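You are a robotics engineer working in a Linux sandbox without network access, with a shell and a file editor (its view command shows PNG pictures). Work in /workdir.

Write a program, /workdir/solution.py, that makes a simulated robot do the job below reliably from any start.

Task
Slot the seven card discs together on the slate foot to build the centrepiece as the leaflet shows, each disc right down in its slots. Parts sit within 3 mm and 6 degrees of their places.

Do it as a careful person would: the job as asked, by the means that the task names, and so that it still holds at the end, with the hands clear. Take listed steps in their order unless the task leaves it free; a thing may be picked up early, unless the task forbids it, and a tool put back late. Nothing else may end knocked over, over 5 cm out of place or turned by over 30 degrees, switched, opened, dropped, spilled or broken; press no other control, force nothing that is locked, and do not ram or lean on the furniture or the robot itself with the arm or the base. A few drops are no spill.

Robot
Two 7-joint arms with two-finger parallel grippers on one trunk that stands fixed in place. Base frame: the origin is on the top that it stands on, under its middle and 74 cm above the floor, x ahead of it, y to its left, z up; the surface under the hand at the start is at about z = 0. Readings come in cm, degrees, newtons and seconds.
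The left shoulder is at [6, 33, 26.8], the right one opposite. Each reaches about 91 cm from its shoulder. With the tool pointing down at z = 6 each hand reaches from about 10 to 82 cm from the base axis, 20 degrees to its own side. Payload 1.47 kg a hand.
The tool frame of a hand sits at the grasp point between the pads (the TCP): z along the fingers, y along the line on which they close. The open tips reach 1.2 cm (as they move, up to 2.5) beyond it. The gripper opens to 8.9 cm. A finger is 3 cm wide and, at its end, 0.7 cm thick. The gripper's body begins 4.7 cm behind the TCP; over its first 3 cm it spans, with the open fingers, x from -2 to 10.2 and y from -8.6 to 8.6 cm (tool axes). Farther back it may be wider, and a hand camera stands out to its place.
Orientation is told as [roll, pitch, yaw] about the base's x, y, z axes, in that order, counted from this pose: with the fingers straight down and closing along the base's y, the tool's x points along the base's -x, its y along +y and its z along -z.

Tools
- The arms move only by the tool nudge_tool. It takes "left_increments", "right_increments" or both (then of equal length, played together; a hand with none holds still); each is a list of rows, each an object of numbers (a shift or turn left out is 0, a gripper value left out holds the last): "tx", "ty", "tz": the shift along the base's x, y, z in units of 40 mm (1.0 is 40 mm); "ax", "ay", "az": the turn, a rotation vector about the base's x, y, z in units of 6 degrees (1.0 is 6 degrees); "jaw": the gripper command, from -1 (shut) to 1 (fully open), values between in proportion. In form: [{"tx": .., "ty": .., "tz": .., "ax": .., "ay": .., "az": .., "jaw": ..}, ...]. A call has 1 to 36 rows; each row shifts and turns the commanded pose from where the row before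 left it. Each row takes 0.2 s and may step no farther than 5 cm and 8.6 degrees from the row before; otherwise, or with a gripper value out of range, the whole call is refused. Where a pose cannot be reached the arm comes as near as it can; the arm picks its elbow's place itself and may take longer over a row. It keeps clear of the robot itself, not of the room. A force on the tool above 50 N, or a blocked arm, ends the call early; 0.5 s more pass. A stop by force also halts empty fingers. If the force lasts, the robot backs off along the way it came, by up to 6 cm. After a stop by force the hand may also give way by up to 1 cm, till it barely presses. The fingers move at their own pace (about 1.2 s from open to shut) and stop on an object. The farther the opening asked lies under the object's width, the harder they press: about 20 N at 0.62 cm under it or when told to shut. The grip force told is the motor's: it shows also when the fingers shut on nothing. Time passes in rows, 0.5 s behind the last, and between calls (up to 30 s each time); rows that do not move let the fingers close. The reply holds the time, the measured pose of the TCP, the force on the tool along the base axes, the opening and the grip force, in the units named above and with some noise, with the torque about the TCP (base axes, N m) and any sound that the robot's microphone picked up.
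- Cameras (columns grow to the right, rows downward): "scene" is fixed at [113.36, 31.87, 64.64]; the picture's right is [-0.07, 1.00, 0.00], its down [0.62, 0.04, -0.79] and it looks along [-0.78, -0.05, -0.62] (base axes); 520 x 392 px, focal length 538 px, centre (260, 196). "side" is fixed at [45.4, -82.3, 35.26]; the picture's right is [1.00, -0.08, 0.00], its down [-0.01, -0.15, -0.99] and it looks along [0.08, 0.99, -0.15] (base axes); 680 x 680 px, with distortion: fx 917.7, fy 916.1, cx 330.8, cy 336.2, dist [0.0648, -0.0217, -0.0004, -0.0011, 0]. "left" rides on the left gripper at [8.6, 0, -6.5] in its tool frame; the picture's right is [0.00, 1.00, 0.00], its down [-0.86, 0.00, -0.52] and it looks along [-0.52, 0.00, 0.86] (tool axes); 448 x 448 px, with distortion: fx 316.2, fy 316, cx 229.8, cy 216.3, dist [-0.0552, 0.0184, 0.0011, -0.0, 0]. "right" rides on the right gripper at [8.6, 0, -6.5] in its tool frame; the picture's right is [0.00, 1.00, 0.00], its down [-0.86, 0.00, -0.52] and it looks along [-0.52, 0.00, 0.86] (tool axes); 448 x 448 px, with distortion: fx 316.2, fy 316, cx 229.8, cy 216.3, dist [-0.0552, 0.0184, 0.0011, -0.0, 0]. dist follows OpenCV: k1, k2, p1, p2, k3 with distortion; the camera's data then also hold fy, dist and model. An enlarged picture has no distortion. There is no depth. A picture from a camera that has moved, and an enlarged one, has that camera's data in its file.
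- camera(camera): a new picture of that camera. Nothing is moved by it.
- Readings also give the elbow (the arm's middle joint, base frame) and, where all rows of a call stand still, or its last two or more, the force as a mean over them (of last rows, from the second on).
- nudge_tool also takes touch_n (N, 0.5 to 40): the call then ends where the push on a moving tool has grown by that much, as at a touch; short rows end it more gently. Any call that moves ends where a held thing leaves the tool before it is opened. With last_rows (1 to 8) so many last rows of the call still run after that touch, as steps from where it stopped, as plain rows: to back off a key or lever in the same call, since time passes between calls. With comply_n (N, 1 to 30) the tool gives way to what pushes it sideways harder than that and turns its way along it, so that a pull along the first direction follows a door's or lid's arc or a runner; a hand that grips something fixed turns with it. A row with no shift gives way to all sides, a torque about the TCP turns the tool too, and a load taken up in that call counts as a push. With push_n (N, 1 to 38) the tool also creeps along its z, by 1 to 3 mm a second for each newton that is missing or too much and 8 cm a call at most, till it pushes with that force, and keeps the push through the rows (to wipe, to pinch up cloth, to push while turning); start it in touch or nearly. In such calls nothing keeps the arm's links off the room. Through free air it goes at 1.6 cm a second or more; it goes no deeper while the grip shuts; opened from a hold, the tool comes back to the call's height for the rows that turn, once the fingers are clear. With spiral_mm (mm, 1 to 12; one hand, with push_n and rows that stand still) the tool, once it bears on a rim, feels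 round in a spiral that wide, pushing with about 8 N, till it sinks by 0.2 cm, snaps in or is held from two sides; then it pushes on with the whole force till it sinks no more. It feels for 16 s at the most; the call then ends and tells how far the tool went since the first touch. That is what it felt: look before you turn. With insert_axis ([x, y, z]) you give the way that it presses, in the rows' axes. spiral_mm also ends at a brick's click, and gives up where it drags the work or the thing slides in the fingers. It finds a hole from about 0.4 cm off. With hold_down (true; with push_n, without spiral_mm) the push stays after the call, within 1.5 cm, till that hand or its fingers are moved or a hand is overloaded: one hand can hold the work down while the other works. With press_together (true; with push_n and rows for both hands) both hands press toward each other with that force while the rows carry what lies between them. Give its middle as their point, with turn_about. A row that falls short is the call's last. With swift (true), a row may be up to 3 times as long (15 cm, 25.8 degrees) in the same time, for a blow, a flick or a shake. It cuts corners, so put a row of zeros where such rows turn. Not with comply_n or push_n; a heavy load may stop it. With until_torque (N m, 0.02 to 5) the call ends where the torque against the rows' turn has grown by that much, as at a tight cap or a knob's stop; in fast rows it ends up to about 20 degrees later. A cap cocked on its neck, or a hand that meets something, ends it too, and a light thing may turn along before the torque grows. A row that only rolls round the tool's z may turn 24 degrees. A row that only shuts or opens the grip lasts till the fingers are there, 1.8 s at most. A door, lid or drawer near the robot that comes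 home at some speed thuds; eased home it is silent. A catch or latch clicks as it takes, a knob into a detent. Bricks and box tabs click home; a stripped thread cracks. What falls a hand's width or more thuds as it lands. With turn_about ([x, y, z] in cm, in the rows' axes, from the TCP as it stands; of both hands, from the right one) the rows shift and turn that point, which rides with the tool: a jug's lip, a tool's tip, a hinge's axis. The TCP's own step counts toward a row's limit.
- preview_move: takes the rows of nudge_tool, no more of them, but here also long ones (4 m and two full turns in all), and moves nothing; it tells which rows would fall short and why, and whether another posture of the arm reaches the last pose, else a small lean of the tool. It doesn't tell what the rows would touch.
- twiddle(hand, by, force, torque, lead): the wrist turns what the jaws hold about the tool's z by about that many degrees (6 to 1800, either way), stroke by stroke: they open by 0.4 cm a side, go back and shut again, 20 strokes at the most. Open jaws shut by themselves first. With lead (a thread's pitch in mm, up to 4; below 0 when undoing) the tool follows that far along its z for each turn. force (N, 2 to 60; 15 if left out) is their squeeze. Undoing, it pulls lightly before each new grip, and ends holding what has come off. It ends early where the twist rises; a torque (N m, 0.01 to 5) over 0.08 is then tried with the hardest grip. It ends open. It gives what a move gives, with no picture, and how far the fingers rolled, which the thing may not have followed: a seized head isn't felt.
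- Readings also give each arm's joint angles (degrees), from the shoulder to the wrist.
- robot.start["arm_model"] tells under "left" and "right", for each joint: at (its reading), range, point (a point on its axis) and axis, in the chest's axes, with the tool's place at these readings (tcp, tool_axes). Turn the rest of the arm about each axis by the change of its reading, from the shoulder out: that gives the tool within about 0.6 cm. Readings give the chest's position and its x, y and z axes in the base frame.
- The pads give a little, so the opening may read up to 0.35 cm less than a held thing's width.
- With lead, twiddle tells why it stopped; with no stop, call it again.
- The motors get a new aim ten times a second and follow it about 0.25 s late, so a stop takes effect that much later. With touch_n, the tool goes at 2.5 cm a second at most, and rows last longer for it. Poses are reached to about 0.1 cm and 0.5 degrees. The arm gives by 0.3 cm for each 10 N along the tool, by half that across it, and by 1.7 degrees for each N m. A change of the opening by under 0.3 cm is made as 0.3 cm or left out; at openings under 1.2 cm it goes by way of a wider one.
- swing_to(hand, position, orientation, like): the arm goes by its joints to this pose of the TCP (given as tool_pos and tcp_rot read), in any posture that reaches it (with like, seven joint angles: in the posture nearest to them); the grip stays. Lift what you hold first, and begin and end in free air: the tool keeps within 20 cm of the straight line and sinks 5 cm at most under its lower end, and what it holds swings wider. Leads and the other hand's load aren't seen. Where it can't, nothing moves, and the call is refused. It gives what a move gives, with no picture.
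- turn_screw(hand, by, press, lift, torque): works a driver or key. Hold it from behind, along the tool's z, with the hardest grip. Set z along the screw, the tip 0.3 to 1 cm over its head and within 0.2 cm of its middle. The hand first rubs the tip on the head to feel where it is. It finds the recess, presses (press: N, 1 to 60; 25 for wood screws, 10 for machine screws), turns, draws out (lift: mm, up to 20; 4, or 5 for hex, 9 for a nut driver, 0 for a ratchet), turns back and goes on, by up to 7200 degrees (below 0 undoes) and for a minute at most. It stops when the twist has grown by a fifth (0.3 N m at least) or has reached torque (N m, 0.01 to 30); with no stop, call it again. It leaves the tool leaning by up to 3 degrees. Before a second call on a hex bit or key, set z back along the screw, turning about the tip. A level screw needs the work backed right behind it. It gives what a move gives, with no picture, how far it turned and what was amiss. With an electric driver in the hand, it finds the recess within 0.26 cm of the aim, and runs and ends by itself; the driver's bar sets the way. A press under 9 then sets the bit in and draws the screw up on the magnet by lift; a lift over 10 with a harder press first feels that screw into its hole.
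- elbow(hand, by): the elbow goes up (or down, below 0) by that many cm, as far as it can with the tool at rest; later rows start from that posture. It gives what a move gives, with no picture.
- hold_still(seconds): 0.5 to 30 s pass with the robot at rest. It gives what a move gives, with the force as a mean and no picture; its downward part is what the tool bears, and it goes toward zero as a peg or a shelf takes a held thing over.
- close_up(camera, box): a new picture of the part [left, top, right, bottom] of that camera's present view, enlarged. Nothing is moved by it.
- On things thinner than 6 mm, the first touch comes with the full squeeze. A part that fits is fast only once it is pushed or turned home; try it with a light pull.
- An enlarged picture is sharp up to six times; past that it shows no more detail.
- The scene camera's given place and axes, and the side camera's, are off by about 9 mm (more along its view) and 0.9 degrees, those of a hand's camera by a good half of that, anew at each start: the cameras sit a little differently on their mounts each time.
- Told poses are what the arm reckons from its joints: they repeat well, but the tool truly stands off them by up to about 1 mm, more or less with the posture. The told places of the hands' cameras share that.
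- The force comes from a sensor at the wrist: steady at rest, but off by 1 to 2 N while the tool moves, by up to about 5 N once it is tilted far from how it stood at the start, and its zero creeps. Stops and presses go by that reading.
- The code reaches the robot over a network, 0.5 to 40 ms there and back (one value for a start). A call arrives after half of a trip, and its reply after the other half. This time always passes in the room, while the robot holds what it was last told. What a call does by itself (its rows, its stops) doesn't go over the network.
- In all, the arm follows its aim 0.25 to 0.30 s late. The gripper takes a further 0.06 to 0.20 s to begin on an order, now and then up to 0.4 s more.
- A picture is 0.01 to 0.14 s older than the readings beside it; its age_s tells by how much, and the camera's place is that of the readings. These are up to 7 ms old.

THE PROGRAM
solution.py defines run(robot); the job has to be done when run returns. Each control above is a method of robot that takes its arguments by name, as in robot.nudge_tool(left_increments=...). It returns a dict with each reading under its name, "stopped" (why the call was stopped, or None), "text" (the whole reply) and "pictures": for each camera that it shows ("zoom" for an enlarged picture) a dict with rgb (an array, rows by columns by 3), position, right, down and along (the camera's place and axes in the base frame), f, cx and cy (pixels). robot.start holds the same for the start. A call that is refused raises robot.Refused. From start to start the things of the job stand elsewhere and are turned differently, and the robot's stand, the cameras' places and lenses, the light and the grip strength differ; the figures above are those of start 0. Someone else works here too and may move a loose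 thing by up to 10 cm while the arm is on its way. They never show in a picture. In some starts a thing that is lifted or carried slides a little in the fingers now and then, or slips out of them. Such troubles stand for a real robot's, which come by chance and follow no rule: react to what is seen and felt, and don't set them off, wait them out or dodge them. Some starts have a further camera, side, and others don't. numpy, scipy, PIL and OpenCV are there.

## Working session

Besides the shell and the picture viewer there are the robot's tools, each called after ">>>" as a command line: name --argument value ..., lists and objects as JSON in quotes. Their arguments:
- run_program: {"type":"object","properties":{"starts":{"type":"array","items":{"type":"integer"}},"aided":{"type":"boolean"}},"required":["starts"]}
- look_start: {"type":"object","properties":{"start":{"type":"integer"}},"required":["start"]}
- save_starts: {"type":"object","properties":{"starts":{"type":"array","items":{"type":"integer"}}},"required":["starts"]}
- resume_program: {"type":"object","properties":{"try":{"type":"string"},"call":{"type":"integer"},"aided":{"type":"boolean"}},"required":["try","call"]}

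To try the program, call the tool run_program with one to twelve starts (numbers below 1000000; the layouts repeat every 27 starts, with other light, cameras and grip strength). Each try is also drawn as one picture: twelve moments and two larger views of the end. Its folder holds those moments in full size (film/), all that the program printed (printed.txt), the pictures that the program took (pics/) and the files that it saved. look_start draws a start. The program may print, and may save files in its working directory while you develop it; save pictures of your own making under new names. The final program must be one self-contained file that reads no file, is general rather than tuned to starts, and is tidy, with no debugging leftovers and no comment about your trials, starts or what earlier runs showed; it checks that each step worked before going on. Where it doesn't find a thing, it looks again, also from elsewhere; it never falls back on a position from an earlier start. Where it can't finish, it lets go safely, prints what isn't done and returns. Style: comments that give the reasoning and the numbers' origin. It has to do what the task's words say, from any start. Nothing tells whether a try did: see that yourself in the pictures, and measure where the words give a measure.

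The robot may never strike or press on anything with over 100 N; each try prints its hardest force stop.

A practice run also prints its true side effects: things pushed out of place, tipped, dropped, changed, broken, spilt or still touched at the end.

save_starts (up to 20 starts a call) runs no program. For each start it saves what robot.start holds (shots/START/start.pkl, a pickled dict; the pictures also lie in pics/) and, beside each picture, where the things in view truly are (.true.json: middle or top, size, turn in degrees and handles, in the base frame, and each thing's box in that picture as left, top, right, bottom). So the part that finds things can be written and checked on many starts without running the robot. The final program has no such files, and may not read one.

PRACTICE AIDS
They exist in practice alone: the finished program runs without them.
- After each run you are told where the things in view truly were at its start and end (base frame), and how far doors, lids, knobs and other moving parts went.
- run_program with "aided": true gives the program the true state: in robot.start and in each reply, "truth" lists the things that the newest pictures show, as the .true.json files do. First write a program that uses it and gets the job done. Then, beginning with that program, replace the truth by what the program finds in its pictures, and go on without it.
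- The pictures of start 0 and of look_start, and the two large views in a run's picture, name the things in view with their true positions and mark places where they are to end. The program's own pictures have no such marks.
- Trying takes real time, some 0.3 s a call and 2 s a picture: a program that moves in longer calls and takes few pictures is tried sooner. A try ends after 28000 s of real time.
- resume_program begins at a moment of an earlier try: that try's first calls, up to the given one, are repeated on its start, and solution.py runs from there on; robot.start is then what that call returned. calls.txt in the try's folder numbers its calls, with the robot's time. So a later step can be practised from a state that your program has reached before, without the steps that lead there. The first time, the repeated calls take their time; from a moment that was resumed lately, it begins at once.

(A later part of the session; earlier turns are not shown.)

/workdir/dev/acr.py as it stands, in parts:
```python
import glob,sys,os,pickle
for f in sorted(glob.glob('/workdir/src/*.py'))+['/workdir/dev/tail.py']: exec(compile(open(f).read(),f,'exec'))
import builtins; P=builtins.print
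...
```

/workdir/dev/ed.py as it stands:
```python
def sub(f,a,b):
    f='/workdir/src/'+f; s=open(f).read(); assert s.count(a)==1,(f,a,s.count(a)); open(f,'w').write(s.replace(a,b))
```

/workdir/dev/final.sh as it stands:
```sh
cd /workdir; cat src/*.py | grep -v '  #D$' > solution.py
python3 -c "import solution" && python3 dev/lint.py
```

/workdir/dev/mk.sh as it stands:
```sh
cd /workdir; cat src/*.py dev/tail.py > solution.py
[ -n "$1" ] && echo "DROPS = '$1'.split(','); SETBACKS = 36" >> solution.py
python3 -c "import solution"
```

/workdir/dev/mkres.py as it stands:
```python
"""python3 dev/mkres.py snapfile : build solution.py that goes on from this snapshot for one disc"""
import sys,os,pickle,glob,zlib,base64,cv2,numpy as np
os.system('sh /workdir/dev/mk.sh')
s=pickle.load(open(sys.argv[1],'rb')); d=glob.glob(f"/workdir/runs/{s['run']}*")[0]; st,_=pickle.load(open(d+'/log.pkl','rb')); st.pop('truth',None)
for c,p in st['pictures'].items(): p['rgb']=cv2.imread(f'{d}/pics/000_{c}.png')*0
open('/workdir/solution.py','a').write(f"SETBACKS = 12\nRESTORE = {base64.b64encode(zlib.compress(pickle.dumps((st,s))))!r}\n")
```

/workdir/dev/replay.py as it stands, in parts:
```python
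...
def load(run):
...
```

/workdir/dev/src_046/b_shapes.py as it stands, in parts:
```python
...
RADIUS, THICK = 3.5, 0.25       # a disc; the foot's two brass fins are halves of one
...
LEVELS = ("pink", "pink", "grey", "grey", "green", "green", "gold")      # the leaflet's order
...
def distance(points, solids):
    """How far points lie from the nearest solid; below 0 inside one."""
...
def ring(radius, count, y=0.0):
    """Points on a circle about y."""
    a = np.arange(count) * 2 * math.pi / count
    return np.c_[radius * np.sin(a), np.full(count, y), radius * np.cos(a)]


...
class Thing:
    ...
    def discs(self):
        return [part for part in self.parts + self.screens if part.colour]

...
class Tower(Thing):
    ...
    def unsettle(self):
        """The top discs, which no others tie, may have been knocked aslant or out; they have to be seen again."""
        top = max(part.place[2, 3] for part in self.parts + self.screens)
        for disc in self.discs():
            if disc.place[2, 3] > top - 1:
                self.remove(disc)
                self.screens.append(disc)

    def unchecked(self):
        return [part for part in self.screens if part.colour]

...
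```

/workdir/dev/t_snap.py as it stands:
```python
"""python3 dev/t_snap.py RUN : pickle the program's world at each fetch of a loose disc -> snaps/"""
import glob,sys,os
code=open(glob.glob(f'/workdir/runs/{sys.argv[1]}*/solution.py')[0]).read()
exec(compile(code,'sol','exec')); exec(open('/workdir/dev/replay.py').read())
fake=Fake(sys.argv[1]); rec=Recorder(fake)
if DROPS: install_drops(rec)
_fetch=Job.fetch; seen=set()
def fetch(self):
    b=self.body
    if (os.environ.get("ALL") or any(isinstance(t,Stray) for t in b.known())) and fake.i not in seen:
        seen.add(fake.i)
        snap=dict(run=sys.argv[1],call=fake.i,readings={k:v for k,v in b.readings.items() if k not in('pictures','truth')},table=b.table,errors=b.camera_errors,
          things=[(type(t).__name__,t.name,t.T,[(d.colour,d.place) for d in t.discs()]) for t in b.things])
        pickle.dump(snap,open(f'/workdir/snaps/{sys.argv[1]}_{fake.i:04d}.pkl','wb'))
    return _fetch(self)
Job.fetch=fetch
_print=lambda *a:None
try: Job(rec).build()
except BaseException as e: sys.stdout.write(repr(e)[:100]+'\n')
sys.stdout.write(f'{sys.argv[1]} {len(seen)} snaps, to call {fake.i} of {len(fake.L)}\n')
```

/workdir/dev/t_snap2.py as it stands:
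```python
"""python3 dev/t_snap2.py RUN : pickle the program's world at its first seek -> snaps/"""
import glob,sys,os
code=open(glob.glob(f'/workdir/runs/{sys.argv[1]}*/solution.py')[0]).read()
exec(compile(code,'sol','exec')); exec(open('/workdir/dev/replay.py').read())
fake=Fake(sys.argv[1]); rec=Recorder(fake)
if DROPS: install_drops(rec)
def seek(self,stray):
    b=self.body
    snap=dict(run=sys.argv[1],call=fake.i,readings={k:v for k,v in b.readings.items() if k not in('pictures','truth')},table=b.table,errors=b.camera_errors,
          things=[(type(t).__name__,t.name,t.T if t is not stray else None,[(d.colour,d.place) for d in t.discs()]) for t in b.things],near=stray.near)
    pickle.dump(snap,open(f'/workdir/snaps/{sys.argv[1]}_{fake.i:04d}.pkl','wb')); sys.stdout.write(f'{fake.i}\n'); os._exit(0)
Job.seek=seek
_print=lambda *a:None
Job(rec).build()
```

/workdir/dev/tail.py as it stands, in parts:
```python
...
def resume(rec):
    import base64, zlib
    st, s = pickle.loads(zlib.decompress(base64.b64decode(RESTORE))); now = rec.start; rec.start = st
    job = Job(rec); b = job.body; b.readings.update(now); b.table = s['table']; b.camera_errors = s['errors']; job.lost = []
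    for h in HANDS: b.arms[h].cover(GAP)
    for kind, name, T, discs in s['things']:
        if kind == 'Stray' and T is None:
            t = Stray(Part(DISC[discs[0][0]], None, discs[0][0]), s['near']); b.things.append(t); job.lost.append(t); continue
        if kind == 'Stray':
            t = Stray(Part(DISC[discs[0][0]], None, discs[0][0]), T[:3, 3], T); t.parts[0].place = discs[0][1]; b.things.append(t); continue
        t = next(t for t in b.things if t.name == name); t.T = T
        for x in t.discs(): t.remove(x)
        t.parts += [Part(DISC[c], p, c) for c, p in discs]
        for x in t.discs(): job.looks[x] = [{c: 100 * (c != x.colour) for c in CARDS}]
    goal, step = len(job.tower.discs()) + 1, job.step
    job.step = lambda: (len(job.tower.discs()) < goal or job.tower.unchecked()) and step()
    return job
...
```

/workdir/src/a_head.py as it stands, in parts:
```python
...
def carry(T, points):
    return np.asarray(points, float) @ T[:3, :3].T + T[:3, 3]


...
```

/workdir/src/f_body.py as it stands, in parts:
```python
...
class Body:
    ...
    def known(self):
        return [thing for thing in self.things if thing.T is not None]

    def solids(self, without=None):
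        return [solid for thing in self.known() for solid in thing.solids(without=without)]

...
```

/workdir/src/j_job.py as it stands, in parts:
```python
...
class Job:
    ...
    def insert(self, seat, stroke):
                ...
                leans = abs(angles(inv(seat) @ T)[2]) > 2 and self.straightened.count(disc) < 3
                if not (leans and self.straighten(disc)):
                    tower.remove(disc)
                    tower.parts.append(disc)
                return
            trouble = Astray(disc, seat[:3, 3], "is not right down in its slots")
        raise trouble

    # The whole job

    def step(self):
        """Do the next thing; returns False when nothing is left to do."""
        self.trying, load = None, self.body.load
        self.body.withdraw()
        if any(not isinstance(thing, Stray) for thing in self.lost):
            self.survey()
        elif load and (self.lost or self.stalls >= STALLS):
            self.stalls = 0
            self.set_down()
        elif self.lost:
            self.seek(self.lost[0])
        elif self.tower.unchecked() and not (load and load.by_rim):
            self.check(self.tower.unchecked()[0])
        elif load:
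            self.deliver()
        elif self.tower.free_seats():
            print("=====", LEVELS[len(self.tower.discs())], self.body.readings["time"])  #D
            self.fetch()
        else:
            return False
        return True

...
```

```bash
cd /workdir; grep -v "locate\|trace\|card \[" runs/056_start29/full.txt | cut -c1-190 | sed -n 1,110p
```

```text
find foot 0 2.26 0.2 [42.5 27.5] 27
   seen 0.89 [42.  27.5] 30
   parts [0.95, 0.8]
find leaflet 0 0.94 0.44 [35. 50.] 48
find rack for 4 0 1.54 0.68 [33.  5.] 18
   seen 0.71 [33.  5.] 20
   parts [0.97, 0.89, 0.9, 0.89, 0.92]
find rack for 3 0 2.01 0.67 [60.5 33. ] 48
   seen 0.69 [60.5 33. ] 45
   parts [0.52, 0.88, 0.89, 0.86]
===== pink 32.2
choose 19.3 rack for 3 left  tilt 0 route 4.0
calibration left [-0.09 -0.5   0.   -0.04 -0.19  0.08  0.23 -0.58 -0.39  0.36 -0.08 -0.59] 0.028
[9] measure [56.49 36.25  4.27] [47.1 -1.7  0. ] support [0.96] 232 (array([-0.01, -0.  ,  0.01,  0.  , -1.73, -0.06]), 0.87)
[10] measure [56.48 36.28  4.28] [47.  -1.9  0.3] support [0.94, 0.95] 480 (array([ 0.01,  0.03,  0.02,  0.26, -0.21, -0.09]), 0.89)
[11] in fingers [-0.04  0.03  2.71] [  -0.  -179.9    0. ] support [0.81] 134 
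   in plane [0.   0.03 3.29] [0.89 0.89 0.89 0.28]
   in plane slots [0.   0.03 3.29] [  -0.  -179.8    0. ] [0.01 0.03 0.48 0.5  0.87 0.87 0.87 0.43 0.45 0.02 0.08]
   aimed [0.   0.03 3.29] -179.8
[14] in fingers [0.   0.03 3.29] [  -0.  -179.8    0. ] support [0.82] 137 
   in plane [-0.02  0.03  3.25] [0.86 0.86 0.2  0.12]
   in plane slots [-0.02  0.03  3.26] [  -0.  -179.6    0. ] [0.01 0.   0.38 0.4  0.42 0.85 0.85 0.39 0.41 0.02 0.01]
   aimed [-0.02  0.03  3.26] -179.6
DEV drop tower
Setback: a pink disc has slipped out of the fingers
DEV at call 69 93.0
seek (0, 0) 0.26 [44.13 28.06  5.02] [0.89 0.22 0.4 ]
   closer 0.52 [44.09 27.61  6.  ] [-0.91 -0.41 -0.03]
   closer 1.16 [44.01 27.77  5.74] [0.91 0.41 0.04]
   spins [(0, 508), (180, 508), (91, 294), (-90, 295)]
[20] stray [44.01 27.86  5.58] [-64.8  -0.2   0.5] support [0.98, 0.89] 590 (array([0.91, 0.43, 0.01]), 0.89)
CHECK pink [-0.03 -0.02  0.08] [-0.27 -0.01 -0.05] 0.9 0.82
===== pink 110.7
choose 10.2 rack for 4 left  tilt 0 route 6.5
[23] measure [34.03  1.25  4.16] [17.6 -1.9 -0.3] support [0.89] 303 (array([-0.  , -0.  , -0.02, -0.32, -1.92,  0.09]), 0.8)
[24] measure [34.02  1.3   4.11] [17.5 -2.1  0.1] support [0.9, 0.97] 543 (array([ 0.01,  0.06, -0.04,  0.42, -0.19, -0.13]), 0.89)
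[25] in fingers [-0.01  0.05  2.7 ] [  -0. -180.    0.] support [0.91] 134 
   in plane [0.02 0.05 3.17] [0.9  0.9  0.9  0.26]
   in plane slots [0.02 0.05 3.17] [  -0. -180.    0.] [0.02 0.01 0.43 0.41 0.92 0.92 0.92 0.42 0.44 0.07 0.01]
   aimed [0.02 0.05 3.17] -180.0
[28] in fingers [0.02 0.05 3.17] [  -0. -180.    0.] support [0.85] 137 
   in plane [-0.01  0.05  3.23] [0.86 0.86 0.3  0.16]
   in plane slots [-0.01  0.05  3.22] [ -0. 180.   0.] [0.   0.02 0.43 0.44 0.85 0.85 0.85 0.42 0.42 0.01 0.01]
   aimed [-0.01  0.05  3.22] 180.0
DEV drop tower
   lowered True [-0.03 -0.06  2.05] [0.5, -0.9, 0.3]
   in plane [-0.53  0.05  4.72] [0.34 0.88 0.87 0.87]
   in plane slots [-0.53  0.05  4.72] [  -0.  -170.3    0. ] [0.   0.01 0.02 0.12 0.12 0.44 0.34 0.69 0.68 0.27 0.21]
   across 0.63
[32] in fingers [-0.53  0.08  4.72] [  -0.  -170.3    0. ] support [0.69] 131 
   in plane [-0.55  0.08  4.68] [0.87 0.87 0.26 0.16]
   in plane slots [-0.55  0.08  4.68] [  -0.  -170.2    0. ] [0.03 0.05 0.34 0.34 0.86 0.86 0.86 0.38 0.38 0.01 0.01]
   aimed [-0.55  0.08  4.68] -170.2
   lowered True [-0.03 -0.03 -0.03] [-0.9, 0.1, 1.0]
CHECK pink [-0.01  0.   -0.04] [-0.22 -0.08  0.04] 0.83 0.81
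===== grey 180.3
choose 7.1 rack for 3 left  tilt 0 route 3.9
[37] measure [64.55 28.72  4.26] [47.1 -2.  -0.2] support [0.92] 305 (array([ 0.01, -0.05,  0.06, -0.2 , -2.02, -0.67]), 0.88)
[38] measure [64.52 28.76  4.22] [47.1 -2.1  0.1] support [0.91, 0.95] 548 (array([ 0.  ,  0.04, -0.03,  0.32, -0.11, -0.07]), 0.91)
[39] in fingers [0.01 0.06 2.65] [  -0. -180.    0.] support [0.91] 140 
   in plane [0.04 0.06 2.59] [0.83 0.83 0.25 0.22]
   in plane slots [0.04 0.06 2.59] [ -0.  179.8   0. ] [0.   0.01 0.1  0.27 0.82 0.82 0.82 0.47 0.46 0.01 0.  ]
   aimed [0.04 0.06 2.59] 179.8
[42] in fingers [0.04 0.01 2.59] [ -0.  179.8   0. ] support [0.81] 140 
   in plane [0.03 0.01 2.59] [0.85 0.85 0.38 0.12]
   in plane slots [0.04 0.01 2.58] [ -0.  179.7   0. ] [0.   0.   0.32 0.34 0.83 0.83 0.18 0.43 0.22 0.02 0.01]
   aimed [0.04 0.01 2.58] 179.7
DEV drop tower
Setback: a grey disc has slipped out of the fingers
DEV at call 168 225.2
seek (0, 0) 0.52 [42.74 24.68  9.09] [-0.53  0.65 -0.55]
   closer 0.75 [42.77 25.32 10.2 ] [-0.41  0.91 -0.04]
   closer 1.74 [42.74 25.31 10.28] [ 0.39 -0.92  0.05]
   spins [(166, 487), (-14, 487), (98, 377), (-82, 377)]
[48] stray [42.93 25.42 10.2 ] [-154.9  166.1    4.2] support [0.98, 0.87] 587 (array([ 0.42, -0.9 ,  0.07]), 0.82)
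CHECK pink [-0.02 -0.02  0.07] [ 1.98  0.48 -0.12] 0.66 0.56
CHECK pink [-0.02  0.19  0.26] [-4.2  -0.19  0.06] 0.85 0.68
CHECK pink [-0.02  0.17  0.3 ] [-4.05 -0.27  0.14] 0.84 0.65
Setback: a pink disc is not right down in its slots
DEV at call 188 248.4
seek (0, 0) 0.54 [40.54 26.27  5.79] [0.91 0.41 0.11]
   closer 1.15 [40.51 26.17  6.53] [-0.44 -0.24  0.86]
   closer 1.32 [40.32 26.08  5.34] [0.9  0.42 0.11]
   spins [(0, 385), (180, 385), (89, 274), (-90, 266)]
[55] stray [40.27 26.15  5.6 ] [-64.8  -0.1   4.9] support [0.86, 0.93] 497 (array([0.9 , 0.42, 0.09]), 0.82)
CHECK pink [-0.01 -0.04  0.1 ] [ 1.97  0.52 -0.53] 0.68 0.6
===== pink 267.3
choose 112.1 loose pink disc left  tilt 30 route 48.4
[57] measure [40.25 26.15  5.6 ] [-64.9  -0.2   4.4] support [0.92] 311 (array([-0.01, -0.01,  0.  , -0.45, -0.04, -0.08]), 0.72)
[58] measure [40.22 26.14  5.65] [-64.9  -0.3   4.6] support [0.92, 0.81] 537 (array([-0.  , -0.03,  0.05,  0.19, -0.09,  0.01]), 0.72)
[59] in fingers [-0.02  0.04  2.72] [ -0.  150.2   0. ] support [0.8] 126 
Setback: the foot is not where it was
DEV at call 219 295.2
find foot 0 1.77 0.03 [41.73 27.06] 30
   seen 0.82 [41.73 26.56] 33
   parts [0.81, 0.83]
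CHECK pink [-0.03 -0.04  0.1 ] [ 1.98  0.1  -0.05] 0.66 0.56
[63] in fingers [-0.02  0.06  2.72] [ -0.  150.2   0. ] support [0.7] 128 
   in plane [-0.01  0.06  2.64] [0.81 0.81 0.81 0.15]
   in plane slots [-0.02  0.06  2.63] [ -0.  150.2   0. ] [0.02 0.02 0.35 0.35 0.92 0.93 0.93 0.42 0.42 0.04 0.06]
   aimed [-0.02  0.06  2.63] 150.2
[66] in fingers [-0.02  0.05  2.63] [ -0.  150.2   0. ] support [0.76] 132 
   in plane [-0.32  0.05  3.08] [0.9  0.9  0.9  0.13]
   in plane slots [-0.32  0.05  3.08] [ -0.  147.2   0. ] [0.   0.08 0.28 0.34 0.78 0.29 0.38 0.4  0.01 0.05 0.07]
   aimed [-0.32  0.05  3.08] 147.2
   lowered True [-0.04 -0.04  0.04] [-0.5, 0.1, 0.2]
CHECK pink [-0.    0.04  0.07] [0.1  0.34 0.37] 0.95 0.79
===== grey 351.7
choose 20.0 loose grey disc left  tilt 16 route 9.4
[70] measure [43.21 25.78 10.28] [-155.1  170.2    7.4] support [0.28] 336 (array([ 0.37, -0.2 , -0.19, -3.07,  4.07,  0.76]), 0.43)
```

```bash
cd /workdir; cat src/b_shapes.py | sed -n 130,301p; cat src/i_holds.py
```

```text
DISC_SOLID = (RADIUS, THICK / 2)


def upright(x, y, radius, height):
    """A cylinder that stands on the table."""
    return pose(x, y, height / 2, lean=90), (radius, height / 2)


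def grown(solids, margin):
    return [(T, np.add(half, margin)) for T, half in solids]


def distance(points, solids):
    """How far points lie from the nearest solid; below 0 inside one."""
    found = np.full(points.shape[:-1], np.inf)
    for T, half in solids:
        offsets = np.abs((points - T[:3, 3]) @ T[:3, :3])
        if len(half) == 2:
            offsets = np.stack([np.hypot(offsets[..., 0], offsets[..., 2]), offsets[..., 1]], axis=-1)
        beyond = offsets - half
        found = np.minimum(found, np.linalg.norm(np.maximum(beyond, 0), axis=-1) + np.minimum(beyond.max(-1), 0))
    return found


def ring(radius, count, y=0.0):
    """Points on a circle about y."""
    a = np.arange(count) * 2 * math.pi / count
    return np.c_[radius * np.sin(a), np.full(count, y), radius * np.cos(a)]


def corners(solids):
    """Points that span the solids."""
    def span(half):
        if len(half) == 3:
            return np.array(list(itertools.product((-1, 1), repeat=3))) * half
        return np.vstack([ring(half[0], 20, y) for y in (-half[1], half[1])])

    return np.vstack([carry(T, span(half)) for T, half in solids])


class Part:
    """A plate that belongs to a thing."""

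    def __init__(self, plate, place, colour=None):
        self.plate, self.place, self.colour = plate, place, colour


class Thing:
    """Something that stands on the table; T is its pose, or None while that is not known."""

    def __init__(self, name, parts, bodies=(), screens=()):
        self.name, self.parts, self.T = name, parts, None
        self.bodies = bodies        # (place, half sizes, paint) of the solids that are no discs
        self.screens = list(screens)    # parts that hide others, but whose own edges are too faint or unsure to go by

    def laid_out(self, T=None):
        return [(part.plate, (self.T if T is None else T) @ part.place) for part in self.parts]

    def plates(self, without=None):
        return [(part.plate, self.T @ part.place) for part in self.parts + self.screens if part is not without]

    def discs(self):
        return [part for part in self.parts + self.screens if part.colour]

    def remove(self, disc):
        self.parts, self.screens = ([part for part in parts if part is not disc] for parts in (self.parts, self.screens))

    def painted_solids(self, T=None, without=None):
        own = [*self.bodies, *((disc.place, DISC_SOLID, disc.colour) for disc in self.discs() if disc is not without)]
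        return [((self.T if T is None else T) @ place, half, paint) for place, half, paint in own]

    def solids(self, T=None, without=None):
        return [solid[:2] for solid in self.painted_solids(T, without)]

    def outline(self):
        """Boxes round the parts whose edges are fitted."""
        return [(T @ pose(*(plate.high + plate.low) / 2), (plate.high - plate.low) / 2) for plate, T in self.laid_out()]

    def top(self):
        return corners(self.solids())[:, 2].max()

    def ledges(self):
        """Poses along its low edges that a disc can lean on, with x pointing outwards."""
        return []


class Tower(Thing):
    """The foot and the discs that are on it so far."""

    least_support = 0.55        # the share of its edges that a picture has to show if it is there

    def __init__(self):
        fins = [Part(FIN, pose(y=side, z=FOOT_TOP)) for side in PAIR]
        slate = Part(SLATE, pose(z=FOOT_TOP / 2, lean=90))
        bodies = [(fin.place, DISC_SOLID, "brass") for fin in fins] + [(slate.place, (FOOT_RADIUS, FOOT_TOP / 2), "slate")]
        super().__init__("foot", fins, bodies, [slate])

    def ledges(self):
        return [self.T @ pose(yaw=yaw) @ pose(FOOT_RADIUS, 0, FOOT_TOP) for yaw in range(0, 360, 20)]

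    def put_on(self, disc, seat):
        """A new disc only counts as a screen, until it is seen to be seated."""
        disc.place = seat
        self.screens.append(disc)

    def unsettle(self):
        """The top discs, which no others tie, may have been knocked aslant or out; they have to be seen again."""
        top = max(part.place[2, 3] for part in self.parts + self.screens)
        for disc in self.discs():
            if disc.place[2, 3] > top - 1:
                self.remove(disc)
                self.screens.append(disc)

    def unchecked(self):
        return [part for part in self.screens if part.colour]

    def free_seats(self):
        """The empty seats of the lowest level that has any."""
        empty = [seat for seat in seats() if all(np.linalg.norm((seat - disc.place)[:3, 3]) > 1 for disc in self.discs())]
        return [seat for seat in empty if seat[2, 3] < empty[0][2, 3] + 1]

    def bearers(self, seat):
        """The two parts that a seat rests on."""
        return [part for part in self.parts if part.place[2, 3] < seat[2, 3] - 1][-2:]


class Rack(Thing):
    """A board with a row of grooves, along its y, for the discs."""

    least_support = 0.4         # the board's own edges are faint

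    def __init__(self, count):
        self.length = RACK_PITCH * (count - 1) + 2 * RACK_END
        board = Part(box_plate(-RACK_WIDTH / 2, RACK_WIDTH / 2, 0, RACK_TOP, self.length), pose())
        # Until their colours are known the discs are taken as plain ones.
        discs = [Part(DISC["gold"], pose(y=RACK_PITCH * (i - (count - 1) / 2), z=RACK_DISC_Z), "gold") for i in range(count)]
        super().__init__(f"rack for {count}", [board] + discs,
                         [(pose(z=RACK_TOP / 2), (RACK_WIDTH / 2, self.length / 2, RACK_TOP / 2), "wood")])

    def ledges(self):
        span = self.length / 2 - RACK_END - RACK_PITCH / 2
        half = [pose(RACK_WIDTH / 2, y, RACK_TOP) for y in np.arange(-span, span + 1, RACK_PITCH / 2)]
        half.append(pose(0, self.length / 2, RACK_TOP, 90))
        return [self.T @ pose(yaw=yaw) @ ledge for yaw in (0, 180) for ledge in half]


class Leaflet(Thing):
    """A card folded like a tent."""

    def __init__(self):
        side = [(LEAFLET_FRONT, 0), (LEAFLET_BACK, 0), (LEAFLET_RIDGE, LEAFLET_TOP)]
        # Two panels, each taken 2 cm thicker and larger than it is, as its place is only known roughly.
        panels = [(pose(y=(foot + LEAFLET_RIDGE) / 2, z=LEAFLET_TOP / 2,
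                        lean=math.degrees(math.atan2(foot - LEAFLET_RIDGE, LEAFLET_TOP))),
                   (LEAFLET_WIDTH / 2 + 1, 1, math.hypot(foot - LEAFLET_RIDGE, LEAFLET_TOP) / 2 + 1), "paper")
                  for foot in (LEAFLET_FRONT, LEAFLET_BACK)]
        super().__init__("leaflet", [Part(Plate(side, LEAFLET_WIDTH, 1.0), pose(yaw=90))], panels)


class Stray(Thing):
    """A disc that has got loose; it may lie, lean or stand anyhow."""

    def __init__(self, disc, near, T=None):
        disc.place = pose()
        super().__init__(f"loose {disc.colour} disc", [disc])
        self.near, self.T = near, T     # near: where it was last known to be


def seated(disc, offset):
    """Whether a disc's pose in a seat's frame is within the task's 3 mm and 6 degrees, less what pictures may be off."""
    turned = min(apart(offset, same) for same in symmetries(disc.colour))
    return np.linalg.norm(offset[:3, 3]) < 0.25 and turned < 5


# ---------------------------------------------------------------- ways to hold a disc

REACH = 2.7             # from the TCP to a held disc's middle: the tips, 2.4 on, then stay above the discs below
DEPTH = 0.8             # how far the tips go past a disc's plane to take it by its rim, unless they touch first
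STANDOFF = 4.5          # this far back the tips are still 1.2 off the rim
HANDOVER = 50           # what passing a disc to the other hand costs, against awkward postures
SPINS = [pose(spin=spin) @ pose(yaw=flip) for spin in range(0, 360, 15) for flip in (0, 180)]
# Shallower holds leave room for things nearby, or for the other hand.
BY_FACES = [(0, pose(z=REACH)), (6, pose(z=REACH + 0.8)), (12, pose(z=REACH + 1.6))]
# Leaning by about 40 degrees, a disc that is held by its rim shows only its edge to the hand's camera.
BY_RIM = [(10 + abs(lean) / 3 + 20 * (lean > 20) + 10 * (DEPTH - depth),
           pose(z=tip_reach(2 * RADIUS) - depth, spin=lean) @ pose(lean=90))
          for depth, lean in itertools.product((DEPTH, 0.45), range(-45, 46, 15))]
SHIFTS = (3, 6, 10)     # the longest gets a disc from the middle of a rack's board right off it
OVERLAP = 1.4           # a disc is leant this far over an edge: the fingers, 1.5 each side of its middle, then miss the edge


def with_disc(hold):
    """Spheres that cover a hand and the rim of the disc that it holds."""
    return np.vstack([hand_balls(hold.width), np.insert(carry(hold.place, ring(RADIUS - 0.1, 66)), 3, 0.17, axis=1)])


def tilt(tool):
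    """How far the fingers are from pointing straight down."""
    return math.degrees(math.acos(np.clip(-tool[2, 2], -1, 1)))


def levelled(T):
    """A disc's pose, laid exactly flat if the pictures cannot tell it from that."""
    axis = np.cross(T[:3, 1], (0, 0, np.sign(T[2, 1])))
    if T[2, 1] ** 2 < 0.5 or np.linalg.norm(axis) > math.sin(math.radians(4)):
        return T
    return pose(*T[:3, 3]) @ twist(np.r_[0, 0, 0, np.degrees(axis)]) @ pose(*-T[:3, 3]) @ T


def grips(T, solids):
    """The (penalty, place) of all holds on the disc at T that come from above and close on nothing else."""
    # The spins count from the disc's level diameter, often the only one whose two ends are both free.
    level = pose(spin=-math.degrees(math.atan2(T[2, 0], T[2, 2])))
    for kind, shut in ((BY_FACES, hand_balls(THICK)), (BY_RIM, hand_balls(2 * RADIUS))):
        for (penalty, place), spin in itertools.product(kind, SPINS):
            tool = T @ inv(place @ spin @ level)
            if tilt(tool) < 62 and room([tool], shut, solids) > 0.05:
                yield penalty + tilt(tool) / 3, place @ spin @ level


def proppings(T, ledges):
    """Ways to lean the disc that lies flat at T on a ledge: (penalty, the tool's poses from the pinch on)."""
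    reach = tip_reach(2 * RADIUS)
    for ledge, flip in itertools.product(ledges, (0, 180)):
        slope = math.degrees(math.asin(ledge[2, 3] / (2 * RADIUS - OVERLAP)))
        end = pose(z=0.3) @ ledge @ pose(spin=slope) @ pose(RADIUS - OVERLAP, 0, reach, flip) @ DOWN
        before = pose(*(OVERLAP + 0.5) * ledge[:3, 0]) @ end
        # The way is just above the table, or else over the discs in the racks.
        for turned, rise in itertools.product((0, -30, 30, -60, 60, -90, 90), (0, RACK_DISC_Z + RADIUS + 1)):
            start = viewpoint((*T[:2, 3], 0), angles(ledge)[0] + flip + turned, reach + 0.3)
            path = [start, pose(z=rise) @ start, pose(z=rise) @ before, before, end] if rise else [start, before, end]
            yield math.dist(start[:3, 3], before[:3, 3]) + abs(turned) / 5 + 5 * rise, path


def shiftings(T, solids, cramp):
    """Some ways to shift the disc at T with shut fingertips: (penalty, whether they press, the tool at first, its way).

    They either press on its face and drag it, or else come down beside it and shove its rim.
    """
    normal, tips = T[:3, 1] * np.sign(T[2, 1]), np.array([ball for ball in hand_balls(0) if ball[3] < 0.5])
    outline = np.insert(ring(RADIUS - 0.2, 36), 3, 0.0, axis=1)
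    for bearing, length in itertools.product(range(0, 360, 15), SHIFTS):
        (ahead, aside), steps = pose(yaw=bearing)[:3, :2].T, np.arange(0.5, length, 0.5)
        squeeze = max(-room([pose(*step * ahead[:2], 0.3) @ T for step in steps], outline, solids), 0)
        cramps = np.array([cramp(T[:2, 3] + step * ahead[:2]) for step in steps])
        # It must not be worse off than now.  What stands in its way may be pushed along, so such a way has to be short.
        if cramps[-1] > max(cramps[0], 25) or (squeeze > 0.1 and length > SHIFTS[0]):
            continue
        for _ in range(400):
            lean, presses = max(RANDOM.uniform(-15, 70), 0), bool(normal[2] > 0.6 and RANDOM.random() < 0.5)
            tool = twist([0, 0, 0, *lean * unit(RANDOM.normal(size=2)), 0]) @ viewpoint((0, 0, 0), RANDOM.uniform(0, 360), 0)
            down = normal if presses else np.array([0.0, 0.0, 1.0])
            ends = carry(tool, tips[:, :3]) - tips[:, 3:] * down
            tip = ends[ends @ down < np.min(ends @ down) + 0.1].mean(0)
            spot = T[:3, :3] @ RANDOM.choice(ring(RADIUS - presses, 24))
            # Off its middle line the disc turns aside; and pressing fingers slip over it by a third of the way or more.
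            gone = (min(0.7 * length, RADIUS - spot @ ahead) if presses else length) * (1 - abs(spot @ aside) / RADIUS)
            penalty = np.interp(gone, steps, cramps) + 4 * (SHIFTS[-1] - gone) + 200 * squeeze + lean / 3
            if presses:
                yield penalty, True, pose(*T[:3, 3] + spot - tip + (0, 0, 1)) @ tool, length * ahead
            elif spot @ ahead < 0.5:
                yield penalty, False, pose(*T[:3, 3] + spot - tip - 2.5 * ahead - (0, 0, 0.6)) @ tool, (length + 1) * ahead


class Routes:
    """What it takes to get a disc from a hold into a free seat, directly or by way of the other hand."""

    def __init__(self, body, tower):
        self.body, self.tower = body, tower
        self.planners = {hand: body.planner(hand, alone=True) for hand in HANDS}
        self.seatings, self.offerings, self.costs = {}, {}, {}

    def seating(self, hold):
        """The best (cost, stroke, seat, turn of the disc into itself) that needs no other hand."""
        found = [(np.inf, None, None, None)]
        for seat, same in itertools.product(self.tower.free_seats(), symmetries(hold.disc.colour)):
            work = self.tower.T @ seat @ inv(hold.place @ same)
            # Leaning by more, the fingers would come down on the discs below.
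            if tilt(work) < 36 and not hold.by_rim:
                stroke = self.planners[hold.hand].stroke(work, GAP, self.body.hindrances())
                found.append((stroke.cost + tilt(work) / 3, stroke, seat, same))
        return min(found, key=lambda entry: entry[0])

    def direct(self, hand, disc, spin):
        """The cost of seating from a hold by the faces, reckoned once for each 15 degrees of spin."""
        key = hand, round(spin / 15) * 15 % 360
        if key not in self.seatings:
            self.seatings[key] = self.seating(Hold(hand, disc, pose(z=REACH, spin=key[1])))[0]
        return self.seatings[key]

    def offers(self, hold):
        """The (penalty, hold) with which the other hand can take the disc over, the two hands keeping apart."""
        middle, normal = hold.place[:3, 3], hold.place[:3, 1] * (1 if hold.place[1:3, 1].sum() > 0 else -1)
        key = *np.rint(middle * 5), *np.rint(normal * 20)
        if key not in self.offerings:
            plane = pose(*middle)
            plane[:3, :3] = Rotation.align_vectors([normal], [(0, 1, 0)])[0].as_matrix()
            giver, taker = hand_balls(hold.opening), hand_balls(GAP)
            # The robot wants 2 between its palms; the fingers need only miss each other.
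            margins = np.where(np.add.outer(giver[:, 3], taker[:, 3]) > 2.5, 2.0, 0.2) + np.add.outer(giver[:, 3], taker[:, 3])
            self.offerings[key] = []
            for spin in SPINS:
                for penalty, place in BY_FACES:
                    tool = plane @ inv(place @ spin)
                    if np.all(cdist(giver[:, :3], carry(tool, taker[:, :3])) > margins):
                        self.offerings[key].append((penalty, inv(tool)))
                        break
        return [(penalty, Hold(other(hold.hand), hold.disc, to_taker @ hold.place))
                for penalty, to_taker in self.offerings[key]]

    def cost(self, hold, handovers=2):
        key = hold.hand, handovers, *np.rint(hold.place[:3, 1:] * (10, 10, 2)).ravel()
        if key not in self.costs:
            cost = np.inf if hold.by_rim else self.direct(hold.hand, hold.disc, hold.spin())
            self.costs[key] = min(cost, self.indirect(hold, handovers)) if handovers and cost > HANDOVER else cost
        return self.costs[key]

    def indirect(self, hold, handovers=2):
        """The cost of the best route that begins with a handover."""
        return HANDOVER + min((more + self.cost(then, handovers - 1) for more, then in self.offers(hold)), default=np.inf)

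    def passes_on(self, hold):
        return self.cost(hold) < self.cost(hold, 0)

    def meeting(self, load):
        """Where a disc can best change hands: the taker's hold, and each arm's postures there and drawn back."""
        offers = [(penalty + self.cost(hold, 1), hold) for penalty, hold in self.offers(load)]
        least = min((value for value, _ in offers), default=np.inf)
        if least == np.inf:
            raise NoWay("neither hand can seat the disc")
        offers = [offer for offer in offers if offer[0] < least + 20]
        hands, arms = (load.hand, other(load.hand)), self.body.arms
        # Between the things and the columns there is surely table to fall on.
        anchors = [thing.T[:2, 3] for thing in self.body.known() if isinstance(thing, (Tower, Rack))]
        anchors += [arm.shoulder[:2] for arm in arms.values()]
        across = unit(arms[hands[1]].shoulder - arms[hands[0]].shoulder)
        rough = []
        for R in Rotation.from_quat(RANDOM.normal(size=(5000, 4))).as_matrix():
            value, hold = offers[RANDOM.integers(len(offers))]
            T = pose(*RANDOM.dirichlet(np.full(len(anchors), 0.7)) @ anchors, RANDOM.uniform(16, 36))
            T[:3, :3] = R
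            tools = [T @ inv(each.place) for each in (load, hold)]
            if max(map(tilt, tools)) < 95 and (tools[0] - tools[1])[:3, 2] @ across > 0.5 and abs(T[1, 3]) < 20:
                value += T[2, 3] / 4
                for hand, tool in zip(hands, tools):
                    value += arms[hand].strain(arms[hand].postures(tool)).min(initial=np.inf) if value < np.inf else 0
                cramped = room(tools, np.array([*PALM_BALLS, LOAD_BALL]), self.planners[load.hand].solids) < 3
                rough.append((value + 1000 * cramped, hold, tools))
        found = [(np.inf, None, None)]
        for value, hold, tools in sorted(rough, key=lambda entry: entry[0])[:60]:
            postures = []
            for hand, tool in zip(hands, tools):
                cost, there = self.planners[hand].posture(tool)
                more, back = self.planners[hand].posture(tool @ pose(z=-12), there) if cost < np.inf else (np.inf, None)
                value, postures = value + cost + more, postures + [(there, back)]
            if value < np.inf:
                a, b = (arms[hand] for hand in hands)
                gaps = cdist(a.centres(postures[0][0])[0], b.centres(postures[1][0])[0]) - np.add.outer(a.radii, b.radii)
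                gap = gaps[np.minimum.outer(a.link, b.link) < 7].min()
                found.append((value + max(6 - gap, 0) ** 2 if gap > 2.5 else np.inf, hold, postures))
        value, hold, postures = min(found, key=lambda entry: entry[0])
        print("   meeting", round(value, 1), len(offers), round(least, 1), len(rough), sum(f[0] < np.inf for f in found))  #D
        if value == np.inf:
            raise NoWay("the hands find no place to pass the disc on")
        return hold, postures
```

```bash
cd /workdir; kill %1 2>/dev/null; pkill -f t_snap.py; python3 - <<'E'
import sys; sys.path.insert(0,'dev')
from ed import sub
sub('j_job.py','''    # The whole job

''','''    # The whole job

    def burdened(self):
        """Whether the next disc lies loose on the tower; it is taken off before those below it are judged or touched."""
        return any(disc.colour == LEVELS[len(self.tower.discs())]
                   and distance(carry(thing.T @ disc.place, ring(RADIUS, 60)), self.tower.solids()).min() < 0.5
                   for thing in self.body.known() if isinstance(thing, Stray) for disc in thing.discs())

''')
sub('j_job.py','''        elif self.tower.unchecked() and not (load and load.by_rim):''','''        elif self.tower.unchecked() and not (load.by_rim if load else self.burdened()):''')
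p='/workdir/dev/tail.py'; s=open(p).read()
s=s.replace("""    goal, step = len(job""","""    if job.lost: job.tower.unsettle()
    goal, step = len(job""")
open(p,'w').write(s)
p='/workdir/dev/t_snap2.py'; s=open(p).read()
s=s.replace("def seek(self,stray):\n","_seek=Job.seek\ndef seek(self,stray):\n    if fake.i<int((sys.argv+[0])[2]): return _seek(self,stray)\n")
open(p,'w').write(s)
E
python3 -u dev/t_snap2.py 056_start29 160; ls snaps | grep 056_start29
```

```text
169
056_start29_0169.pkl
056_start29_0202.pkl
056_start29_0257.pkl
056_start29_0280.pkl
056_start29_0311.pkl
056_start29_0352.pkl
056_start29_0690.pkl
056_start29_0768.pkl
```

```bash
cd /workdir; python3 dev/mkres.py snaps/056_start29_0169.pkl
```

```text
(no output)
```

>>> resume_program --try "056_start29" --call 169

```text
start 29: the program ran to its end; ended at 367 s after 114 calls; force stops 0; side effects: none; picture: runs/058_start29/film.png
truly, at the start (base frame, cm): slate foot middle [42.2, 27.1, 2.8], turned 25.0 degrees; slotted disc middle [34.0, 1.3, 4.2], turned 17.0 degrees; slotted disc middle [56.5, 36.3, 4.2], turned 47.0 degrees; slotted disc middle [32.4, 6.6, 4.2], turned 17.0 degrees; slotted disc middle [64.5, 28.8, 4.2], turned 47.0 degrees; slotted disc middle [35.6, -3.9, 4.2], turned 17.0 degrees; slotted disc middle [60.5, 32.6, 4.2], turned 47.0 degrees; slotted disc middle [30.7, 11.8, 4.2], turned 17.0 degrees; leaflet middle [35.7, 49.7, 13.3], turned 48.0 degrees; disc rack middle [33.3, 4.0, 0.8], turned 17.0 degrees; disc rack middle [60.6, 32.7, 0.8], turned 47.0 degrees
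truly, at the end (base frame, cm): slate foot middle [42.1, 27.1, 2.8], turned 25.0 degrees; slotted disc middle [40.3, 26.2, 5.6], turned -65.0 degrees; slotted disc middle [44.0, 28.0, 5.6], turned -65.0 degrees; slotted disc middle [32.4, 6.6, 4.2], turned 17.0 degrees; slotted disc middle [43.0, 25.3, 9.2], turned 26.0 degrees; slotted disc middle [35.6, -3.9, 4.2], turned 17.0 degrees; slotted disc middle [60.5, 32.5, 4.2], turned 47.0 degrees; slotted disc middle [30.7, 11.8, 4.2], turned 17.0 degrees; disc rack middle [60.6, 32.6, 0.8], turned 47.0 degrees; disc rack middle [33.3, 4.0, 0.8], turned 17.0 degrees; leaflet middle [35.7, 49.7, 13.3], turned 48.0 degrees
Setback: the foot is not where it was
DEV at call 34 271.9
DONE 367.2
calls 114 cpu 19
```

```bash
cd /workdir; grep -v "trace\|card \[" runs/058_start29/full.txt | cut -c1-190
```

```text
seek (0, 0) 0.52 [42.91 25.11 10.03] [-0.5   0.67 -0.54]
   closer 0.72 [42.95 25.47 10.5 ] [ 0.41 -0.91  0.04]
   closer 1.7 [42.69 25.28 10.18] [ 0.4  -0.92  0.01]
   spins [(166, 467), (-14, 469), (76, 349), (98, 360)]
[3] stray [42.95 25.4  10.13] [-154.9  -13.8    4.2] support [0.93, 0.87] 589 (array([ 0.42, -0.9 ,  0.07]), 0.79)
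===== grey 236.1
choose 21.3 loose grey disc left  tilt 16 route 10.2
[4] measure [43.   25.31 10.22] [-154.7  -13.5    4.8] support [0.89] 340 (array([ 0.01,  0.1 ,  0.08,  0.6 ,  0.28, -0.01]), 0.8)
[5] measure [42.97 25.42 10.11] [-155.2  -13.1    3.9] support [0.74, 0.76] 609 (array([-0.05, -0.12, -0.09, -0.98,  0.34, -0.25]), 0.81)
[6] locate foot [42.18 27.04  0.01] [25.1  0.   0. ] support [0.85] 193 
CHECK pink [ 0.01 -0.09  0.17] [ 1.99 -0.09 -0.  ] 0.67 0.55
[7] locate foot [42.39 27.15  0.03] [25.3  0.   0. ] support [0.54] 546 
[8] locate foot [42.41 27.16  0.03] [25.3  0.   0. ] support [0.52] 554 
Setback: the foot is not where it was
DEV at call 34 271.9
find foot 0 1.11 -0.14 [41.68 27.04] 18
   seen 0.64 [42.18 27.04] 18
[9] locate foot [42.21 27.07 -0.  ] [25.2  0.   0. ] support [0.86] 275 
   parts [0.84, 0.88]
[10] locate foot [42.17 27.03  0.  ] [25.1  0.   0. ] support [0.86] 173 
CHECK pink [ 0.01 -0.09  0.16] [ 1.95 -0.04 -0.17] 0.68 0.51
[11] locate foot [42.41 27.18  0.03] [25.2  0.   0. ] support [0.57] 565 
CHECK pink [-0.    0.22  0.18] [-3.97 -0.01 -0.15] 0.86 0.84
[12] locate foot [42.21 27.09  0.01] [25.1  0.   0. ] support [0.57] 512 
CHECK pink [-0.    0.09  0.16] [-4.12 -0.04 -0.03] 0.85 0.8
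straighten right 16.2
[13] locate rack for 4 [33.12  3.59  0.12] [17.5  0.   0. ] support [0.85] 1012 
[14] locate rack for 4 [33.41  3.56  0.08] [17.9  0.   0. ] support [0.83] 999 
[15] locate rack for 4 [33.54  3.85  0.17] [17.6  0.   0. ] support [0.77] 970 
[16] locate rack for 4 [33.71  4.12  0.32] [17.6  0.   0. ] support [0.78] 996 
[17] locate rack for 4 [33.52  4.31  0.24] [17.5  0.   0. ] support [0.75] 952 
calibration right [-0.02  0.08  0.   -0.07 -1.78  0.08 -0.16  0.08  0.19  0.29 -0.46 -0.22] 0.038
[18] locate foot [42.17 27.11 -0.03] [25.2  0.   0. ] support [0.58] 675 
[19] locate foot [42.37 27.18  0.02] [25.4  0.   0. ] support [0.55] 545 
CHECK pink [0.   0.14 0.12] [ 0.08 -0.02 -0.3 ] 0.9 0.83
[20] in fingers [0.02 0.06 2.72] [  -0.  -178.7    0. ] support [0.89] 136 
[21] locate foot [42.19 27.09  0.06] [25.2  0.   0. ] support [0.73] 827 
[22] locate foot [42.22 27.31 -0.39] [24.7  0.   0. ] support [0.72] 828 
   in plane [-0.09  0.06  3.01] [0.81 0.81 0.34 0.21]
   in plane slots [-0.08  0.06  3.02] [  -0.  -178.7    0. ] [0.   0.02 0.3  0.36 0.89 0.89 0.89 0.4  0.4  0.   0.  ]
   aimed [-0.08  0.06  3.02] -178.7
[23] in fingers [-0.08  0.02  3.02] [  -0.  -178.7    0. ] support [0.85] 132 
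[24] locate foot [42.16 27.08  0.06] [25.2  0.   0. ] support [0.69] 721 
[25] locate foot [42.19 27.28 -0.33] [24.7  0.   0. ] support [0.74] 733 
   in plane [-0.11  0.02  3.04] [0.78 0.78 0.22 0.17]
   in plane slots [-0.1   0.02  3.04] [  -0.  -178.8    0. ] [0.03 0.02 0.4  0.42 0.89 0.9  0.9  0.34 0.26 0.   0.  ]
   aimed [-0.1   0.02  3.04] -178.8
   lowered True [ 0.04 -0.03  0.92] [-0.5, -0.3, 1.6]
[26] locate foot [42.23 27.15 -0.25] [24.7  0.   0. ] support [0.71] 540 
   in plane [-0.05  0.02  3.09] [0.85 0.85 0.24 0.18]
   in plane slots [-0.05  0.02  3.09] [  -0.  -179.1    0. ] [0.02 0.09 0.41 0.41 0.87 0.87 0.36 0.35 0.2  0.19 0.01]
   across 0.88
[27] in fingers [-0.05  0.04  3.09] [  -0.  -179.1    0. ] support [0.9] 134 
[28] locate foot [42.14 27.05  0.06] [25.5  0.   0. ] support [0.86] 703 
[29] locate foot [42.22 27.19 -0.28] [24.8  0.   0. ] support [0.84] 733 
   in plane [-0.1   0.04  3.1 ] [0.85 0.85 0.24 0.15]
   in plane slots [-0.09  0.04  3.09] [  -0.  -178.7    0. ] [0.   0.06 0.4  0.39 0.28 0.87 0.89 0.35 0.23 0.01 0.  ]
   aimed [-0.09  0.04  3.09] -178.7
   lowered True [0.07 0.01 0.02] [-0.4, 0.2, 1.6]
[30] locate foot [42.17 27.07 -0.03] [25.3  0.   0. ] support [0.89] 460 
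CHECK grey [ 0.01  0.   -0.01] [0.29 0.15 0.63] 0.93 0.82
DONE 367.2
All seven discs are down in their slots.
calls 114 cpu 19
```

View /workdir/runs/058_start29/film.png

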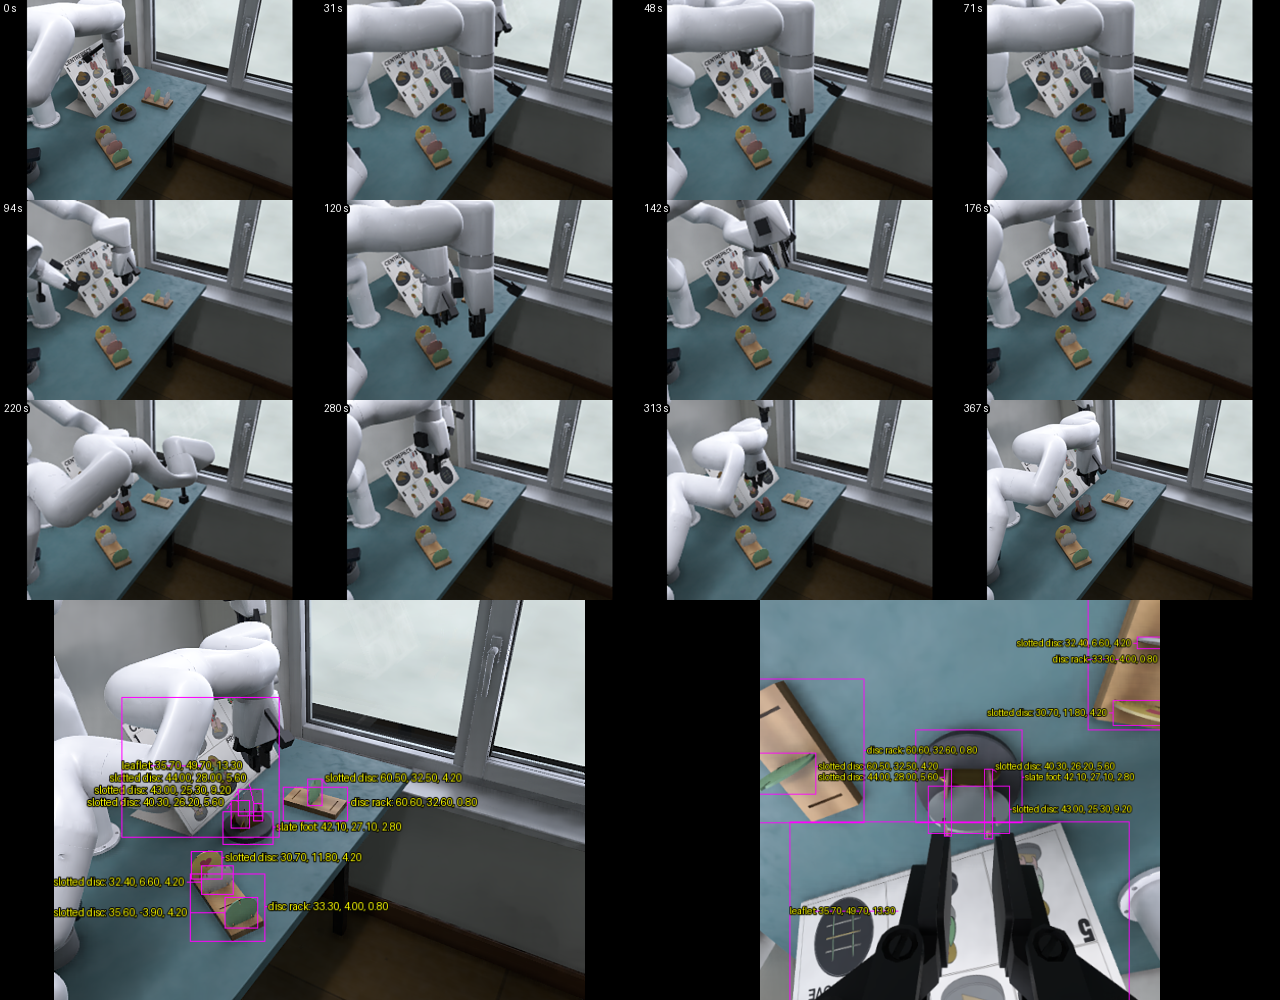

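```bash
cd /workdir; sh dev/final.sh; cp -r src dev/src_059; cp solution.py dev/final_059.py; wc solution.py; grep -n "#D\|debug\|pickle\|open(" solution.py | head
```

```text
unused top ['run']
unused methods []
unused attrs set()
UNDEFINED spin top
UNDEFINED flip top
UNDEFINED depth top
UNDEFINED lean top
UNDEFINED self top
2544 lines; long: []
['print("The leaflet was not seen anywhere near the work.")', 'return print("All seven discs are down in their slots.")', 'print("Setback:", trouble)', 'print("Not done: these discs were not seen to be down in their slots:"']
  2543  17414 136676 solution.py
```

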